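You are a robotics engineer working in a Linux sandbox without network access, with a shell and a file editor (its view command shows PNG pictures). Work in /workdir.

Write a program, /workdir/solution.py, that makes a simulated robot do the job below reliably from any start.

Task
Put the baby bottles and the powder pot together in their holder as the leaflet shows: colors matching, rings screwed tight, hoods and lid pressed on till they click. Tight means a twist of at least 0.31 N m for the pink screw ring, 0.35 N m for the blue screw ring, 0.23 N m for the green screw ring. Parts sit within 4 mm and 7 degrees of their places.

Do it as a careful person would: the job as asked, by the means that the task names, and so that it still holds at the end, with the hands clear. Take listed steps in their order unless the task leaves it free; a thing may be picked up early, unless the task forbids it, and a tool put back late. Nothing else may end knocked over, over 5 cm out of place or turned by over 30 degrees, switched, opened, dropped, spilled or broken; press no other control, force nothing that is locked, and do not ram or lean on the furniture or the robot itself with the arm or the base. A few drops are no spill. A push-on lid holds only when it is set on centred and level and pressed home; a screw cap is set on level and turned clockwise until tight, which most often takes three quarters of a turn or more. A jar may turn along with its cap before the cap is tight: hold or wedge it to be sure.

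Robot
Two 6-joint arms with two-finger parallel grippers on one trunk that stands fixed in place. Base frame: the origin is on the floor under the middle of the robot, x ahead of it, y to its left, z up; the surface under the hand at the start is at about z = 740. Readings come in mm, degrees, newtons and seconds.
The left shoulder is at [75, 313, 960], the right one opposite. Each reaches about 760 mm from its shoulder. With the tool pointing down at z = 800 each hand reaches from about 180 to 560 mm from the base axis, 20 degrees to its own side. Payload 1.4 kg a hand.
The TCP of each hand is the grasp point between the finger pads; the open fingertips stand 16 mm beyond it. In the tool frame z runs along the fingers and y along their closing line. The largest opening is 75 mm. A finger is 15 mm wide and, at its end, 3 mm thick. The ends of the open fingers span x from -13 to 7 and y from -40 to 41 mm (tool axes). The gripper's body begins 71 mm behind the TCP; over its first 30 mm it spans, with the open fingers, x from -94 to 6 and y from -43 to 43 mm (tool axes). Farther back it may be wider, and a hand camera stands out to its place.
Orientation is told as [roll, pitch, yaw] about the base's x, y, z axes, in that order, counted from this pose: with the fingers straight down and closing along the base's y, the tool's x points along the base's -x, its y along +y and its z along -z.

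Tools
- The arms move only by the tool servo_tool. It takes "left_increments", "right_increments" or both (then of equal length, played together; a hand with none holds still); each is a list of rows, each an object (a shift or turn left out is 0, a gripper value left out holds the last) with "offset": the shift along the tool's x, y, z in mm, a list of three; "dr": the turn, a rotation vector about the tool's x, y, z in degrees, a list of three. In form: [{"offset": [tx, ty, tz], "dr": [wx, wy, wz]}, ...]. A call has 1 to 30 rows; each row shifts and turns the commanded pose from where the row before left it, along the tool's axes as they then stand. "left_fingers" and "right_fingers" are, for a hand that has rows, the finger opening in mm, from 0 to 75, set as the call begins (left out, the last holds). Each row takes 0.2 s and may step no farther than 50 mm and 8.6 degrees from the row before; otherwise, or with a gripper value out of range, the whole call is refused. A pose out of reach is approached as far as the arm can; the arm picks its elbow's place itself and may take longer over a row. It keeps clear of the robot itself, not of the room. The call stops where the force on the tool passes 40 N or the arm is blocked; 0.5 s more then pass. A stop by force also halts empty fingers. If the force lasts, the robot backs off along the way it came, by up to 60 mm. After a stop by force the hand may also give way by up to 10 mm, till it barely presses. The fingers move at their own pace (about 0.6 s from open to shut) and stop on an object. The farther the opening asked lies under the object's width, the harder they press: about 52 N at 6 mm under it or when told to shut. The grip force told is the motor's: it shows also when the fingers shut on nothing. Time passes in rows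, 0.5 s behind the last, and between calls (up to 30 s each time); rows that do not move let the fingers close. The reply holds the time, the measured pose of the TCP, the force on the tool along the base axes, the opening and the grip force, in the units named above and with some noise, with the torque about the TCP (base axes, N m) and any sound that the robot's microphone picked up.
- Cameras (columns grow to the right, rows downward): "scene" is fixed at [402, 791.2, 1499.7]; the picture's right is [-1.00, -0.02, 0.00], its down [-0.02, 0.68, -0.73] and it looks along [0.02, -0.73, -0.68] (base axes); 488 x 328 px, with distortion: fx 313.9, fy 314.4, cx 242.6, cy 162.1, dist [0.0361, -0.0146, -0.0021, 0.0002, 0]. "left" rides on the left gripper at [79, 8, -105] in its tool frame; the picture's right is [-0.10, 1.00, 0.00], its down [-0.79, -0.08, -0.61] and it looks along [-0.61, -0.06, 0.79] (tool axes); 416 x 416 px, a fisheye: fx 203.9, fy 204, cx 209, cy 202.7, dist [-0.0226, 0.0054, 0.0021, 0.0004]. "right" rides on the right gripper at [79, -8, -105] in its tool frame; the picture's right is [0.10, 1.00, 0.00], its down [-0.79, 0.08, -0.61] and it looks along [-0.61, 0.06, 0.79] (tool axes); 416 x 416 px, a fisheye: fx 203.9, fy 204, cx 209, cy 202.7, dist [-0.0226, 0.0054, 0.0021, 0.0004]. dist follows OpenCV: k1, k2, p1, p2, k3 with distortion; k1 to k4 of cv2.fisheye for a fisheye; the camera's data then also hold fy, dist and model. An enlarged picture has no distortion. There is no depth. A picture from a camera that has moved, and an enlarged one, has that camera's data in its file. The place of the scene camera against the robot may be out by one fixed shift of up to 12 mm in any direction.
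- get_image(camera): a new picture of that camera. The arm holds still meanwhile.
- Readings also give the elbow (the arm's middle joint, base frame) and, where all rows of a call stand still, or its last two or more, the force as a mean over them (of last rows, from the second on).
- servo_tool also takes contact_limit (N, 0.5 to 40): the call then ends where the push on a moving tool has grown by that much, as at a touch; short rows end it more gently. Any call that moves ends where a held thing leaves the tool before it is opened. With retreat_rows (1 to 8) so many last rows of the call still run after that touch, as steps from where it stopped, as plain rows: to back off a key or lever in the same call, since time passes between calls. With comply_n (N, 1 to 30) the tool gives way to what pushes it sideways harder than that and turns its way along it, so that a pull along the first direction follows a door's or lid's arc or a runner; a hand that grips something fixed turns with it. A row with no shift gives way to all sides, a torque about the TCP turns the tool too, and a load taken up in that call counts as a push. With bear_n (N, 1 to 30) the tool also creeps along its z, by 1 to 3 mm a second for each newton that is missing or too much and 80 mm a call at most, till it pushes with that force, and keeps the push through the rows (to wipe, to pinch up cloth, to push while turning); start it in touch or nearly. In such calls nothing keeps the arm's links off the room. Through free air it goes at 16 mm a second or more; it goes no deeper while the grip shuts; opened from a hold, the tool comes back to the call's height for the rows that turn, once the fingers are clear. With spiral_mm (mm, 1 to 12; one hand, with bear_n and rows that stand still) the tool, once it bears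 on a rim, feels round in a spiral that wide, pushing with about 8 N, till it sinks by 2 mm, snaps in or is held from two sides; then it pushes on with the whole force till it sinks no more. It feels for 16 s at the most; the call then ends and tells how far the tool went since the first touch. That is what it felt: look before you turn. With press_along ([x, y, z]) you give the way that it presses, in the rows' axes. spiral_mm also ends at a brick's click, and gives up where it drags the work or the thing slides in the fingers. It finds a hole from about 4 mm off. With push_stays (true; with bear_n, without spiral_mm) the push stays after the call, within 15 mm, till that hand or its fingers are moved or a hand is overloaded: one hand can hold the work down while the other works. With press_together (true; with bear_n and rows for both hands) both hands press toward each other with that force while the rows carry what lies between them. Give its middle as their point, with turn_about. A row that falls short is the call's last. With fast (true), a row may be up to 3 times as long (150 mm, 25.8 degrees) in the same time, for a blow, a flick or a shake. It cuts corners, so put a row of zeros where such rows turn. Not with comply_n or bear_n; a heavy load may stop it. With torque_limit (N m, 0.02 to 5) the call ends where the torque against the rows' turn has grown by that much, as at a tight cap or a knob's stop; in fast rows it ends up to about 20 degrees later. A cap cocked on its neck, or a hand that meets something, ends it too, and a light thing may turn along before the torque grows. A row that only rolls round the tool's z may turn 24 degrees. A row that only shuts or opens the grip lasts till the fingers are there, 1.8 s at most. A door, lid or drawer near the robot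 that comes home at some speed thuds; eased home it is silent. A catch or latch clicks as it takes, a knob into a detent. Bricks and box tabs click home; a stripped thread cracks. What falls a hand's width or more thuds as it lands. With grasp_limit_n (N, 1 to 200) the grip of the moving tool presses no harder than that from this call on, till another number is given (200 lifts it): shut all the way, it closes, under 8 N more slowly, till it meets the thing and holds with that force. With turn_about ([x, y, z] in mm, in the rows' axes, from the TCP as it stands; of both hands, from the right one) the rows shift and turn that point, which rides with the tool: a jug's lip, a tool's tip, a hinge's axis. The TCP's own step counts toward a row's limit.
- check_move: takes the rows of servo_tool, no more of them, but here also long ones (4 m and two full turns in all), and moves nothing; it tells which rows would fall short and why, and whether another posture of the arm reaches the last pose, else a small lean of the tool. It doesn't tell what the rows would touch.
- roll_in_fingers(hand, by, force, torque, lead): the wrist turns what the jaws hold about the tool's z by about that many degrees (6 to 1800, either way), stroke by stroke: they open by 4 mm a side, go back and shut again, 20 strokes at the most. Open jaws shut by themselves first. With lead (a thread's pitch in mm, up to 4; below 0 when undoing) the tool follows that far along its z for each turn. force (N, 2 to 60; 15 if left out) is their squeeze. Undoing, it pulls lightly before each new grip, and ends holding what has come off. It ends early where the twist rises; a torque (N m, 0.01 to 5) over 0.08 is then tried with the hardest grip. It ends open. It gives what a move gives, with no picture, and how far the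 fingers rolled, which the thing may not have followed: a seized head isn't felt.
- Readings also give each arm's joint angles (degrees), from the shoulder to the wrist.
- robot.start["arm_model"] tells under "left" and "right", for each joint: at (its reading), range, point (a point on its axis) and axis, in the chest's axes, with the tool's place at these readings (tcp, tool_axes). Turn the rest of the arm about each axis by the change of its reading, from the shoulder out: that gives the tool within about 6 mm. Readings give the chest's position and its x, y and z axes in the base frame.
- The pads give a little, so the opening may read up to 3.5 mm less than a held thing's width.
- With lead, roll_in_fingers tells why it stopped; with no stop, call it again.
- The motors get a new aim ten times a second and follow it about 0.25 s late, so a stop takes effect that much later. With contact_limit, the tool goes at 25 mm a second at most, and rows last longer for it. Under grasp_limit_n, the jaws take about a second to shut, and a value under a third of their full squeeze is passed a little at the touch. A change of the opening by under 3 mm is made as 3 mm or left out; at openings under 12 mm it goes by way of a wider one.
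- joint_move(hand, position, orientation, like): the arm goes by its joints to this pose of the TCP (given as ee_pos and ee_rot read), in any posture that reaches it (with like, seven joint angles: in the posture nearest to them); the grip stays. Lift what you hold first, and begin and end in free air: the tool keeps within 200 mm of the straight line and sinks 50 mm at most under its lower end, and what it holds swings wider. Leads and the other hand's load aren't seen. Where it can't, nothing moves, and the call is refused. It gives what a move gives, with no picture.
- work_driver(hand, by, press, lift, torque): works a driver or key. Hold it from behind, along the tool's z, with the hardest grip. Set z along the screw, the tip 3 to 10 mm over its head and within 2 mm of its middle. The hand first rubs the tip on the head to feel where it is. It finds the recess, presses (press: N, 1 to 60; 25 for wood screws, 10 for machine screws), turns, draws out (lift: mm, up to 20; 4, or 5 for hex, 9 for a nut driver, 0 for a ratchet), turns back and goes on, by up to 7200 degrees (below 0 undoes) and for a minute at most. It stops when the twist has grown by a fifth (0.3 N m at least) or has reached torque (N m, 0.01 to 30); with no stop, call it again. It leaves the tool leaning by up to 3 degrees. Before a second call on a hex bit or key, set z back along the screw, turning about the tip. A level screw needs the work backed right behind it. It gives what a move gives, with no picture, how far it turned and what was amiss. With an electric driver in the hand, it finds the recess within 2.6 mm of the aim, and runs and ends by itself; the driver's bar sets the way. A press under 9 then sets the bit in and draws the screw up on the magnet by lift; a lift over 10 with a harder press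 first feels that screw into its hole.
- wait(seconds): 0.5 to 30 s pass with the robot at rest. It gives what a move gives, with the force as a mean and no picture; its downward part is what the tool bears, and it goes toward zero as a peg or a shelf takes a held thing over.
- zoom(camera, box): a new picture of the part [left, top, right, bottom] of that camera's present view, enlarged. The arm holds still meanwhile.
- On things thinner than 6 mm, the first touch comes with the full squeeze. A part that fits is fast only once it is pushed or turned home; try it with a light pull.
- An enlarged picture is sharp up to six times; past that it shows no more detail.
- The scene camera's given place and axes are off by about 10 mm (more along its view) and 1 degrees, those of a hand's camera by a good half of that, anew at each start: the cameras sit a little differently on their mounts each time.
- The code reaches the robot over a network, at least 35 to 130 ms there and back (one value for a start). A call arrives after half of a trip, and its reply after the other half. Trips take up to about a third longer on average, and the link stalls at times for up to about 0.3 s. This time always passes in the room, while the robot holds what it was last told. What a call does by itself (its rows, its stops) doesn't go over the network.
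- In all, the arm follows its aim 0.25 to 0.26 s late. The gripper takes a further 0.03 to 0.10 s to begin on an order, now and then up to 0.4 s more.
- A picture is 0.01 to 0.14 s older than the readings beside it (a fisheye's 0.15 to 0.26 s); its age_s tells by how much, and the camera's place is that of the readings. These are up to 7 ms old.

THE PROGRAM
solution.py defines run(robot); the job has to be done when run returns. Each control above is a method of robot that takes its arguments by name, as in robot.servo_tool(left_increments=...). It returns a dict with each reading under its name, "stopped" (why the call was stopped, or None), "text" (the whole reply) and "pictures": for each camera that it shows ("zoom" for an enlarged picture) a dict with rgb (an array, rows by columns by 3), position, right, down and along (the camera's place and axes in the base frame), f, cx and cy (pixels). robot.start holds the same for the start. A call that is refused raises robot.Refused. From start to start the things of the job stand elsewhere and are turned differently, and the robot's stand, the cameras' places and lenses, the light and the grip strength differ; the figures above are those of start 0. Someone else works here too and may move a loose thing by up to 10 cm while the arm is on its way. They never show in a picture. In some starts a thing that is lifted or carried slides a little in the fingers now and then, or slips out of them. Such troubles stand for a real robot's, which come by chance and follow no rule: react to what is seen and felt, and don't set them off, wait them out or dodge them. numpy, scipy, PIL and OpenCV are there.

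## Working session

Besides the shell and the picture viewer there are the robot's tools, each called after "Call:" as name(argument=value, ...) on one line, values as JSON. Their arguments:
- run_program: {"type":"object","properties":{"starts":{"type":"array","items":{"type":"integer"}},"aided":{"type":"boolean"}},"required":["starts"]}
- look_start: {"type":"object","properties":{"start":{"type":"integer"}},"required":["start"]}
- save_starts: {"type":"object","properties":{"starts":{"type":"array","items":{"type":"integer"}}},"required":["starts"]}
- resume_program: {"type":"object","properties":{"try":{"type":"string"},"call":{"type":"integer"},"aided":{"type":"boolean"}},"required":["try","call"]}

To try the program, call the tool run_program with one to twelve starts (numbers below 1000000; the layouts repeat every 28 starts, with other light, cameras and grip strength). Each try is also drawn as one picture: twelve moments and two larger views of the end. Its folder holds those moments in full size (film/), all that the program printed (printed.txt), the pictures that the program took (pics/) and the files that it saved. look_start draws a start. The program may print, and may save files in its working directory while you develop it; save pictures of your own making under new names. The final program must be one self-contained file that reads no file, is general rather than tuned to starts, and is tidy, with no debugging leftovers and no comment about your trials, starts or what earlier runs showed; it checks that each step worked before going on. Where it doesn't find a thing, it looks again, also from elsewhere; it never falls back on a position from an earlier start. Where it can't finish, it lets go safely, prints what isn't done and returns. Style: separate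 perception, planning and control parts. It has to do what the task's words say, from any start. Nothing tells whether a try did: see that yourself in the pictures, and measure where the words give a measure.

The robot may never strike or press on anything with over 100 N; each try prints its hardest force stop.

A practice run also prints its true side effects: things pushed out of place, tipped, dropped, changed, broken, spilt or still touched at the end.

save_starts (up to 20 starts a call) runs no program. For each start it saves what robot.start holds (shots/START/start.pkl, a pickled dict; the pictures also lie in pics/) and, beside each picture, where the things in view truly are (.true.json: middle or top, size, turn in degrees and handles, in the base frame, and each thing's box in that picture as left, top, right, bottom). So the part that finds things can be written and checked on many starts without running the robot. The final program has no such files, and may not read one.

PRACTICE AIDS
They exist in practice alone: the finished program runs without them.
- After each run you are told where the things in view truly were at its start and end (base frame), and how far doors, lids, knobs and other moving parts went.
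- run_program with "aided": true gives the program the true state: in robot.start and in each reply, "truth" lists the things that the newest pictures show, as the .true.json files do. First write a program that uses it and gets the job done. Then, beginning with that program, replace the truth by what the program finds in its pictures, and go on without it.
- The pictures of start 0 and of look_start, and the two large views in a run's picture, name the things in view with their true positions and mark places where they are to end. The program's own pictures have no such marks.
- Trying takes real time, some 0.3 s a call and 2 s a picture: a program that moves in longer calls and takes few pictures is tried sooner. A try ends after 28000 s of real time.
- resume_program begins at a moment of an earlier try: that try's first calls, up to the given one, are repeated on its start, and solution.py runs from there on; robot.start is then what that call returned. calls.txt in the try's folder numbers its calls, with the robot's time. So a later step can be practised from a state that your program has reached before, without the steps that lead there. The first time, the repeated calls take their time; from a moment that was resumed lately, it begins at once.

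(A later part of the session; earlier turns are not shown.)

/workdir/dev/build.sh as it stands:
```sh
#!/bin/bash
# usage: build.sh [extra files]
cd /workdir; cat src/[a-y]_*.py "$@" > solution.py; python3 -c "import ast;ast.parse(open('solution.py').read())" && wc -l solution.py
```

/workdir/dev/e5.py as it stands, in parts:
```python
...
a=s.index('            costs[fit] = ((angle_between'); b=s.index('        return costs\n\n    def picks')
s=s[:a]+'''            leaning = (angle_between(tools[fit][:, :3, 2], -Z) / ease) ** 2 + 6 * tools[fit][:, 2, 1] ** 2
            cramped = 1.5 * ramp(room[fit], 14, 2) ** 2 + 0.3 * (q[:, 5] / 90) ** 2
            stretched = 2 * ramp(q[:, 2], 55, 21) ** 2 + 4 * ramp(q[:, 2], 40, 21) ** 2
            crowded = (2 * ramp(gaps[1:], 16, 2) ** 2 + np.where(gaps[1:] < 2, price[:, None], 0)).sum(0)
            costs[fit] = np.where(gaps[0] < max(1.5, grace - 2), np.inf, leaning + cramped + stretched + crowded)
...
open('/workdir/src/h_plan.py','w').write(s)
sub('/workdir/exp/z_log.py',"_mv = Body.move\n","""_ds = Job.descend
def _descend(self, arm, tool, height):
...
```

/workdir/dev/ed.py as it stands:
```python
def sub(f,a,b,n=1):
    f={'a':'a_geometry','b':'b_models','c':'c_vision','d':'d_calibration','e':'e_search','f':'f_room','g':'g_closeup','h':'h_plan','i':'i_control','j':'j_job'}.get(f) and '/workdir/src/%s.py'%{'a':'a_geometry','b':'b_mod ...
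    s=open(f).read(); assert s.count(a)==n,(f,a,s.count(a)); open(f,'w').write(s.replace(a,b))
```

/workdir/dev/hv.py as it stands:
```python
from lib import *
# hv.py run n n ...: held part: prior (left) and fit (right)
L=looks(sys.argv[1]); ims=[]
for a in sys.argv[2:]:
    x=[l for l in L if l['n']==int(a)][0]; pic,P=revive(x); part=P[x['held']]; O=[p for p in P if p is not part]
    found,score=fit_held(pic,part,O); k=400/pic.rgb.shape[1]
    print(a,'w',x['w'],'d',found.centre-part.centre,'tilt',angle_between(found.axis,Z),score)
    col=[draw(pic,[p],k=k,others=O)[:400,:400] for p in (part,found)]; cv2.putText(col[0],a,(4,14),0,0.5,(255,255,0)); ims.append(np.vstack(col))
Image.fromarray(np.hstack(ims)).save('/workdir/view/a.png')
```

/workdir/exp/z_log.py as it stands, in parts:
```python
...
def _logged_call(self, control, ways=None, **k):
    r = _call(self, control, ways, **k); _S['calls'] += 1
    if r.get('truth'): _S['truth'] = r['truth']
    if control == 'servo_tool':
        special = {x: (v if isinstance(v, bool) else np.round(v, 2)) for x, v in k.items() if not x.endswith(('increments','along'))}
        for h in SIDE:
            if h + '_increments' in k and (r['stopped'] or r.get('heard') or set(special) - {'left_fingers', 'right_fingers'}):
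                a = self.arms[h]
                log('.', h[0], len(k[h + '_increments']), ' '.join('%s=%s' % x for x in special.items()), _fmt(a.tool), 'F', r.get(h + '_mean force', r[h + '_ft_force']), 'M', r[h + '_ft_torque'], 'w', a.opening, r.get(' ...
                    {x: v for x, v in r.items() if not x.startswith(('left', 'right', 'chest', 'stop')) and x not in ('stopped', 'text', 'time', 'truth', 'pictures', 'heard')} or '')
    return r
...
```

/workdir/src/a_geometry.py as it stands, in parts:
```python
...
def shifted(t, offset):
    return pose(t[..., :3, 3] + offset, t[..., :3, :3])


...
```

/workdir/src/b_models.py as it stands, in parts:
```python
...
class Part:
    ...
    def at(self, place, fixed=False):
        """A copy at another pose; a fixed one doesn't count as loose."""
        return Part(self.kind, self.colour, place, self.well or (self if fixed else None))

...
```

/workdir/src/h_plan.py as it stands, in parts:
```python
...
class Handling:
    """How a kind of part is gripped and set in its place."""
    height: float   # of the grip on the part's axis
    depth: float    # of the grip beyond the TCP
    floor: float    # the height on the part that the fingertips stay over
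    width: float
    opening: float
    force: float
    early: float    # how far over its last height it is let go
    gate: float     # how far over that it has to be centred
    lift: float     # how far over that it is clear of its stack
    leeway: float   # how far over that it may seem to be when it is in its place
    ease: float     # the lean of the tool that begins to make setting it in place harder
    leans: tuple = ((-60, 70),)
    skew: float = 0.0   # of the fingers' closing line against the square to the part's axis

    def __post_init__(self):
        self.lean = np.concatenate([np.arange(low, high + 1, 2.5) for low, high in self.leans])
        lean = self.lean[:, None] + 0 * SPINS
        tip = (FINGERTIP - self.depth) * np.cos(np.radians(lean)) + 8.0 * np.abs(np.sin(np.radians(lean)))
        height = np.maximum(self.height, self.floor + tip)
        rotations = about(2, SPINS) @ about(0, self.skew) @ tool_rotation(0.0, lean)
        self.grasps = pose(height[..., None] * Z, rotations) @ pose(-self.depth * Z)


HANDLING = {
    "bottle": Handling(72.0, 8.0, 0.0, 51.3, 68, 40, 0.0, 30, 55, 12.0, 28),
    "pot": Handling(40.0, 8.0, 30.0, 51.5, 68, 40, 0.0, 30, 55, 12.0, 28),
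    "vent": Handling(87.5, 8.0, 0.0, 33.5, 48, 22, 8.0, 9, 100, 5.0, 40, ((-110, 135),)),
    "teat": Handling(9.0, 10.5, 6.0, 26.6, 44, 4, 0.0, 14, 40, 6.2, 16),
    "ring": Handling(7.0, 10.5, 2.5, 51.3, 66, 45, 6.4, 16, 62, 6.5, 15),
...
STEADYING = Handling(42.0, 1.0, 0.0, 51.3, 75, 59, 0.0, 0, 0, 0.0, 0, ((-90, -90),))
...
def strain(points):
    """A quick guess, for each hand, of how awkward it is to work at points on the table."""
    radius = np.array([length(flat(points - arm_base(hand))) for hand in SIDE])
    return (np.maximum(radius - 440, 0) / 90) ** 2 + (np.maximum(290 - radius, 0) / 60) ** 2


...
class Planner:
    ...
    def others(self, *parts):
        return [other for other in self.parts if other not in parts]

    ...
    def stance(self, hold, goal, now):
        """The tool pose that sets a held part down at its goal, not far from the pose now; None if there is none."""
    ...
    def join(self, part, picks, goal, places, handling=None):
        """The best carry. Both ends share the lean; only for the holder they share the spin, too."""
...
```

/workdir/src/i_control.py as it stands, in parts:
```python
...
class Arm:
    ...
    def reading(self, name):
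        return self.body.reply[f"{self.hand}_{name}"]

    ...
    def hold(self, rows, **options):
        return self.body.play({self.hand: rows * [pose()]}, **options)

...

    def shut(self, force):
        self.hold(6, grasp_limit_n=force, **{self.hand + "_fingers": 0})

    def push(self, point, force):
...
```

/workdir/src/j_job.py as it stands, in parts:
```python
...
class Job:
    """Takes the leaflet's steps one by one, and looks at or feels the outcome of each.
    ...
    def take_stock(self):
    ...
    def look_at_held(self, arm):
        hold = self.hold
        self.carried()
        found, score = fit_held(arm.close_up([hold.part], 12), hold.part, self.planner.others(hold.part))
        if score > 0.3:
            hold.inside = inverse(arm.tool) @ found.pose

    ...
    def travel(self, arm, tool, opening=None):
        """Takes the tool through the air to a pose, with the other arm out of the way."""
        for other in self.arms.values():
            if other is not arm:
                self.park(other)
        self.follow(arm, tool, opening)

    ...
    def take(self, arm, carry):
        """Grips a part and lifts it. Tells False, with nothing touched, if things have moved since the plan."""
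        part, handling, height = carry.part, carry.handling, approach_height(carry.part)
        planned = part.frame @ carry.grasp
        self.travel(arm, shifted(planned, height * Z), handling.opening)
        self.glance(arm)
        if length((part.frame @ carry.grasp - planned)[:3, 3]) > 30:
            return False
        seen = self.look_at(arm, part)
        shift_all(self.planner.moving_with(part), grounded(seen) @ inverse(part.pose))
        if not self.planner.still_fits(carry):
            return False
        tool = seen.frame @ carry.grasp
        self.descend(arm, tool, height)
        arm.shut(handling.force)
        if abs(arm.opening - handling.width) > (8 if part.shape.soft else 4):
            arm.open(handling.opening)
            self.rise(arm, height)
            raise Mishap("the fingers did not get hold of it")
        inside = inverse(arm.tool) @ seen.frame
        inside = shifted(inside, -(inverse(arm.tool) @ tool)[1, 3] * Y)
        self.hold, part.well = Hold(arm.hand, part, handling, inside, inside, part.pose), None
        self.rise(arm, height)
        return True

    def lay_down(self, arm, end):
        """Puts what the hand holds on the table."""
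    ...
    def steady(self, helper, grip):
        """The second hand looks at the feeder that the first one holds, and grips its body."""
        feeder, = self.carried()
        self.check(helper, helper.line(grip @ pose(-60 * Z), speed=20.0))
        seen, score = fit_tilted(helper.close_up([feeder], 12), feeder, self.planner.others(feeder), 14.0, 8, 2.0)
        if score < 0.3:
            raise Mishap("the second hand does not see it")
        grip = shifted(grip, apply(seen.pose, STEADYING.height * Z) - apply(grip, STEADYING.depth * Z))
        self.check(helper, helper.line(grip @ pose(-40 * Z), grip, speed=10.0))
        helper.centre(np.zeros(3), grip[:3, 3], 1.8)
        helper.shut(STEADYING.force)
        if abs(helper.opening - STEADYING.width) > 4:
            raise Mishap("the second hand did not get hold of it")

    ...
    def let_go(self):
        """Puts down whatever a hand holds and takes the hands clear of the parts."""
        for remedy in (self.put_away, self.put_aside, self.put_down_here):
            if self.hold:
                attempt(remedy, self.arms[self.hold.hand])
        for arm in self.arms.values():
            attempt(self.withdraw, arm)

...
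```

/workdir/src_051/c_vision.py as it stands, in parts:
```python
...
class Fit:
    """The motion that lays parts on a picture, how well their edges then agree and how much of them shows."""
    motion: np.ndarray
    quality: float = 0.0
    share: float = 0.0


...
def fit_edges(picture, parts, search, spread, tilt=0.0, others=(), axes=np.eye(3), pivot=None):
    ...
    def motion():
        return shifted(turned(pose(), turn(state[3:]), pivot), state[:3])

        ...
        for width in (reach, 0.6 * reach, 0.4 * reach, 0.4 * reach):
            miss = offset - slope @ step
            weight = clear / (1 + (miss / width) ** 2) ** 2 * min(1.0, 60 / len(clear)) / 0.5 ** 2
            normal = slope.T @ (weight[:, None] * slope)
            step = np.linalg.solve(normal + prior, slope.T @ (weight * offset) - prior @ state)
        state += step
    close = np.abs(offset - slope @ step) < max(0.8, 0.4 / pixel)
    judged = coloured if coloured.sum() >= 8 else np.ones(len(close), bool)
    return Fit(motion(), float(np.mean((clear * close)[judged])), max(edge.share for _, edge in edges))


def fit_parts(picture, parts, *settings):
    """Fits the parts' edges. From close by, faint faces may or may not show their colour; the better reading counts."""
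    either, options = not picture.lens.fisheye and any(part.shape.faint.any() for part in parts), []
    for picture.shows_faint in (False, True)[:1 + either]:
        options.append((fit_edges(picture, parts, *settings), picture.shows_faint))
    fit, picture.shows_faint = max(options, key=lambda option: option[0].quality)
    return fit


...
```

```bash
cd /workdir/dev; cat > e6.py <<'E'
from ed import sub
sub('c','''    """The motion that lays parts on a picture, how well their edges then agree and how much of them shows."""
    motion: np.ndarray
    quality: float = 0.0
    share: float = 0.0
''','''    """The motion that lays parts on a picture, how well their edges then agree, how much of them shows and how
    unlikely the motion was."""
    motion: np.ndarray
    quality: float = 0.0
    share: float = 0.0
    surprise: float = 0.0
''')
sub('c','''    return Fit(motion(), float(np.mean((clear * close)[judged])), max(edge.share for _, edge in edges))
''','''    quality = float(np.mean((clear * close)[judged]))
    return Fit(motion(), quality, max(edge.share for _, edge in edges), state @ prior @ state)
''')
sub('c','key=lambda option: option[0].quality)','key=lambda option: option[0].quality - 0.015 * option[0].surprise)')
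sub('h','''    skew: float = 0.0   # of the fingers' closing line against the square to the part's axis
''','''    skew: float = 0.0   # of the fingers' closing line against the square to the part's axis
    least: float = 0.0   # the opening that the fingers shut to at most
''')
sub('h','Handling(9.0, 10.5, 6.0, 26.6, 44, 4, 0.0, 14, 40, 6.2, 16)','Handling(9.0, 10.5, 6.0, 26.6, 44, 8, 0.0, 14, 40, 6.2, 16, least=24.5)')
sub('i','''    def shut(self, force):
        self.hold(6, grasp_limit_n=force, **{self.hand + "_fingers": 0})
''','''    def shut(self, handling):
        self.hold(6, grasp_limit_n=handling.force, **{self.hand + "_fingers": handling.least})
''')
sub('j','arm.shut(handling.force)','arm.shut(handling)',2)
sub('j','helper.shut(STEADYING.force)','helper.shut(STEADYING)')
sub('/workdir/exp/z_log.py',"'w', a.opening, r.get('heard')","'w', a.opening, 'gf', r[h + '_grasp_force'], r.get('heard')")
E
PYTHONPATH=. python3 e6.py; OMP_NUM_THREADS=1 python3 hv.py 054_start40 123 131; cat > ../exp/z_teat.py <<'E'

def run(robot):
    job = Job(robot); _S['job'] = job; job.take_stock(); pl = job.planner
    H = HANDLING['teat']
    for least in (26.0, 25.0, 24.0, 23.0, 24.5):
        H.least = least
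        part = min((p for p in job.parts if p.kind == 'teat'), key=lambda p: strain(p.centre).min())
        picks = pl.picks(part, pl.others(part)); c = pl.join(part, picks, part.at(part.pose), picks); arm = job.arms[c.hand]
        try:
            if not job.take(arm, c): continue
            say = lambda t: print(least, t, arm.opening, arm.reading('grasp_force'), job.hold.inside[:3, 3].round(1), (100 * job.hold.inside[:3, 2]).round())
            say('taken'); job.look_at_held(arm); say('seen'); here = arm.tool
            job.travel(arm, shifted(here, [0, -120, 90])); job.travel(arm, here); job.look_at_held(arm); say('shaken')
            job.lay_down(arm, pl.stance(job.hold, part.at(job.hold.origin), arm.tool))
            arm.shut(H); print('empty', arm.opening, arm.reading('grasp_force'))
        except Mishap as m: print(least, m); job.let_go()
E
cd ..; dev/build.sh exp/z_log.py exp/z_teat.py
```

```text
123 w 22.5 d [ 0.88  0.79 -0.17] tilt 2.130998625426761 0.5443063893975293
131 w 20.7 d [ 0.35  0.67 -1.25] tilt 3.7419276342831527 0.5535139900609919
2894 solution.py
```

Call:
run_program(starts=[39,40], aided=true)

```text
start 39: the program ran to its end; ended at 182 s after 114 calls; force stops 0; side effects: none; picture: runs/055_start39/film.png
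truly, at the start (base frame, mm): bottle holder middle [566.0, 30.0, 757.0], turned -91.0 degrees; pink baby bottle middle [720.0, 413.0, 796.0], turned 9.0 degrees; vent tube middle [671.0, -362.0, 752.0], turned -117.0 degrees; rubber teat middle [424.0, -233.0, 758.0], turned -31.0 degrees; blue baby bottle middle [441.0, 161.0, 796.0], turned -152.0 degrees; vent tube middle [411.0, -403.0, 752.0], turned 109.0 degrees; rubber teat middle [414.0, -171.0, 758.0], turned 66.0 degrees; green baby bottle middle [672.0, 246.0, 796.0], turned 60.0 degrees; vent tube middle [471.0, -59.0, 752.0], turned 17.0 degrees; rubber teat middle [494.0, -405.0, 758.0], turned 123.0 degrees; milk powder pot middle [731.0, 114.0, 770.0], turned -175.0 degrees; pink screw ring middle [391.0, 64.0, 751.0], turned 150.0 degrees; pink bottle hood middle [443.0, 386.0, 762.0], turned 2.0 degrees; blue screw ring middle [781.0, -265.0, 751.0], turned 176.0 degrees; blue bottle hood middle [542.0, 300.0, 762.0], turned -42.0 degrees; green screw ring middle [517.0, -206.0, 751.0], turned 48.0 degrees
truly, at the end (base frame, mm): bottle holder middle [566.0, 30.0, 757.0], turned -91.0 degrees; pink baby bottle middle [720.0, 413.0, 796.0], turned 9.0 degrees; vent tube middle [671.0, -362.0, 752.0], turned -117.0 degrees; rubber teat middle [424.0, -233.0, 758.0], turned -31.0 degrees; blue baby bottle middle [441.0, 161.0, 796.0], turned -152.0 degrees; vent tube middle [411.0, -403.0, 752.0], turned 109.0 degrees; rubber teat middle [429.0, -163.0, 758.0], turned 63.0 degrees; green baby bottle middle [672.0, 246.0, 796.0], turned 60.0 degrees; vent tube middle [471.0, -59.0, 752.0], turned 17.0 degrees; rubber teat middle [494.0, -405.0, 758.0], turned 123.0 degrees; milk powder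 pot middle [731.0, 114.0, 770.0], turned -175.0 degrees; pink screw ring middle [391.0, 64.0, 751.0], turned 150.0 degrees; pink bottle hood middle [443.0, 386.0, 762.0], turned 2.0 degrees; blue screw ring middle [781.0, -265.0, 751.0], turned 176.0 degrees; blue bottle hood middle [542.0, 300.0, 762.0], turned -42.0 degrees; green screw ring middle [517.0, -206.0, 751.0], turned 48.0 degrees
26.0 taken 25.9 0.7 [-0.8 -0.  18.5] [   0.    0. -100.]
26.0 seen 25.9 0.7 [-1.6  0.3 20.5] [  -2.    0. -100.]
26.0 shaken 25.9 0.9 [-2.4  0.4 22.4] [  -5.   -0. -100.]
empty 25.0 0.0
25.0 taken 24.1 3.2 [ 1.6 -0.1 21.6] [  -1.    1. -100.]
25.0 seen 24.1 3.2 [-1.1  0.3 23.2] [  -3.    1. -100.]
25.0 shaken 24.1 2.4 [-1.1  0.3 23.1] [  -3.    1. -100.]
empty 26.6 0.1
24.0 the fingers did not get hold of it
23.0 taken 23.4 4.0 [-0.1 -0.  18.6] [  -0.    0. -100.]
23.0 seen 23.4 4.0 [-0.7  0.3 21.3] [  -2.    0. -100.]
23.0 shaken 23.4 3.7 [-0.9  0.3 21.7] [  -3.    0. -100.]
empty 22.3 0.1
24.5 taken 24.3 2.5 [ 1.2 -0.2 21. ] [  -0.    1. -100.]
24.5 seen 24.3 2.5 [-1.   0.3 23.3] [  -3.    1. -100.]
24.5 shaken 24.3 3.0 [-1.5  0.3 24.7] [  -5.    0. -100.]
empty 25.4 0.1

start 40: the program ran to its end; ended at 193 s after 120 calls; force stops 0; side effects: none; picture: runs/055_start40/film.png
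truly, at the start (base frame, mm): bottle holder middle [564.0, -160.0, 757.0], turned 84.0 degrees; pink baby bottle middle [563.0, 102.0, 796.0], turned -119.0 degrees; vent tube middle [405.0, -366.0, 752.0], turned 27.0 degrees; rubber teat middle [501.0, -434.0, 758.0], turned 115.0 degrees; blue baby bottle middle [429.0, -9.0, 796.0], turned 0.0 degrees; vent tube middle [630.0, -460.0, 756.0], turned 51.0 degrees; rubber teat middle [320.0, -540.0, 758.0], turned 15.0 degrees; green baby bottle middle [604.0, 280.0, 796.0], turned -110.0 degrees; vent tube middle [678.0, -389.0, 752.0], turned -157.0 degrees; rubber teat middle [463.0, -184.0, 758.0], turned 177.0 degrees; milk powder pot middle [472.0, 100.0, 770.0], turned -48.0 degrees; pink screw ring middle [306.0, -340.0, 751.0], turned -44.0 degrees; pink bottle hood middle [427.0, 215.0, 762.0], turned 136.0 degrees; blue screw ring middle [399.0, -110.0, 751.0], turned -48.0 degrees; blue bottle hood middle [356.0, 71.0, 762.0], turned -30.0 degrees; green screw ring middle [399.0, -489.0, 751.0], turned 124.0 degrees
truly, at the end (base frame, mm): bottle holder middle [564.0, -160.0, 757.0], turned 84.0 degrees; pink baby bottle middle [563.0, 102.0, 796.0], turned -119.0 degrees; vent tube middle [405.0, -366.0, 752.0], turned 27.0 degrees; rubber teat middle [501.0, -434.0, 758.0], turned 115.0 degrees; blue baby bottle middle [429.0, -9.0, 796.0], turned 0.0 degrees; vent tube middle [630.0, -460.0, 756.0], turned 51.0 degrees; rubber teat middle [320.0, -540.0, 758.0], turned 15.0 degrees; green baby bottle middle [604.0, 280.0, 796.0], turned -110.0 degrees; vent tube middle [678.0, -389.0, 752.0], turned -157.0 degrees; rubber teat middle [439.0, -189.0, 758.0], turned -178.0 degrees; milk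 powder pot middle [472.0, 100.0, 770.0], turned -48.0 degrees; pink screw ring middle [306.0, -340.0, 751.0], turned -44.0 degrees; pink bottle hood middle [427.0, 215.0, 762.0], turned 136.0 degrees; blue screw ring middle [399.0, -110.0, 751.0], turned -48.0 degrees; blue bottle hood middle [356.0, 71.0, 762.0], turned -30.0 degrees; green screw ring middle [399.0, -489.0, 751.0], turned 124.0 degrees
26.0 taken 25.2 0.9 [-2.8 -0.1 18.6] [   1.    0. -100.]
26.0 seen 25.2 0.9 [-4.3  0.3 20.8] [  -1.    0. -100.]
26.0 shaken 25.2 1.3 [-4.6  0.2 21.3] [  -2.    0. -100.]
empty 26.1 0.1
25.0 taken 24.3 2.8 [ 0.6  0.3 20.7] [  -0.   -1. -100.]
25.0 seen 24.3 2.8 [-0.2  0.5 26. ] [  -2.   -2. -100.]
25.0 shaken 24.3 2.5 [-1.2  0.6 28.6] [  -5.   -0. -100.]
empty 25.2 0.1
24.0 taken 24.3 2.8 [ 2.8 -0.2 20.1] [  -1.    1. -100.]
24.0 seen 24.3 2.8 [ 0.4  0.4 25. ] [  -4.    1. -100.]
24.0 shaken 24.3 2.2 [ 0.   0.5 26.8] [  -8.    1. -100.]
empty 25.2 0.1
23.0 taken 23.4 3.8 [-0.4  0.  19. ] [   0.   -0. -100.]
23.0 seen 23.4 3.8 [-3.7  0.2 21.1] [  -1.    0. -100.]
23.0 shaken 23.4 3.9 [-3.7  0.3 21.1] [  -1.    0. -100.]
empty 23.4 0.0
24.5 taken 24.3 2.3 [-1.5 -0.1 19.4] [   1.    0. -100.]
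24.5 seen 24.3 2.3 [-2.8  0.3 20.4] [  -0.    0. -100.]
24.5 shaken 24.3 2.8 [-2.9  0.3 20.7] [  -1.    0. -100.]
empty 26.1 0.0
```

```bash
cd /workdir; ls; wc -l src/*.py; cat dev/build.sh; ls exp; ls runs | tail -20
```

```text
bak
dev
exp
pics
runs
shots
solution.py
src
src_051
src_old
start0
view
   216 src/a_geometry.py
   260 src/b_models.py
   299 src/c_vision.py
   105 src/d_calibration.py
   208 src/e_search.py
   119 src/f_room.py
   134 src/g_closeup.py
   518 src/h_plan.py
   248 src/i_control.py
   623 src/j_job.py
  2730 total
#!/bin/bash
# usage: build.sh [extra files]
cd /workdir; cat src/[a-y]_*.py "$@" > solution.py; python3 -c "import ast;ast.parse(open('solution.py').read())" && wc -l solution.py
common.py
e1.py
e2.py
e3.py
e4.py
e5.py
e6.py
fr.py
p1.py
p2.py
p3.py
p4.py
z_log.py
z_reach.py
z_teat.py
zcheck.py
zk.py
zq.py
zring.py
zstrip.py
zt.py
zz.py
049_start12
049_start20
049_start3
049_start4
049_start5
049_start7
050_start1
050_start4
051_start1
051_start4
052_start20
052_start3
052_start4
053_start2
054_start33
054_start35
054_start39
054_start40
055_start39
055_start40
```

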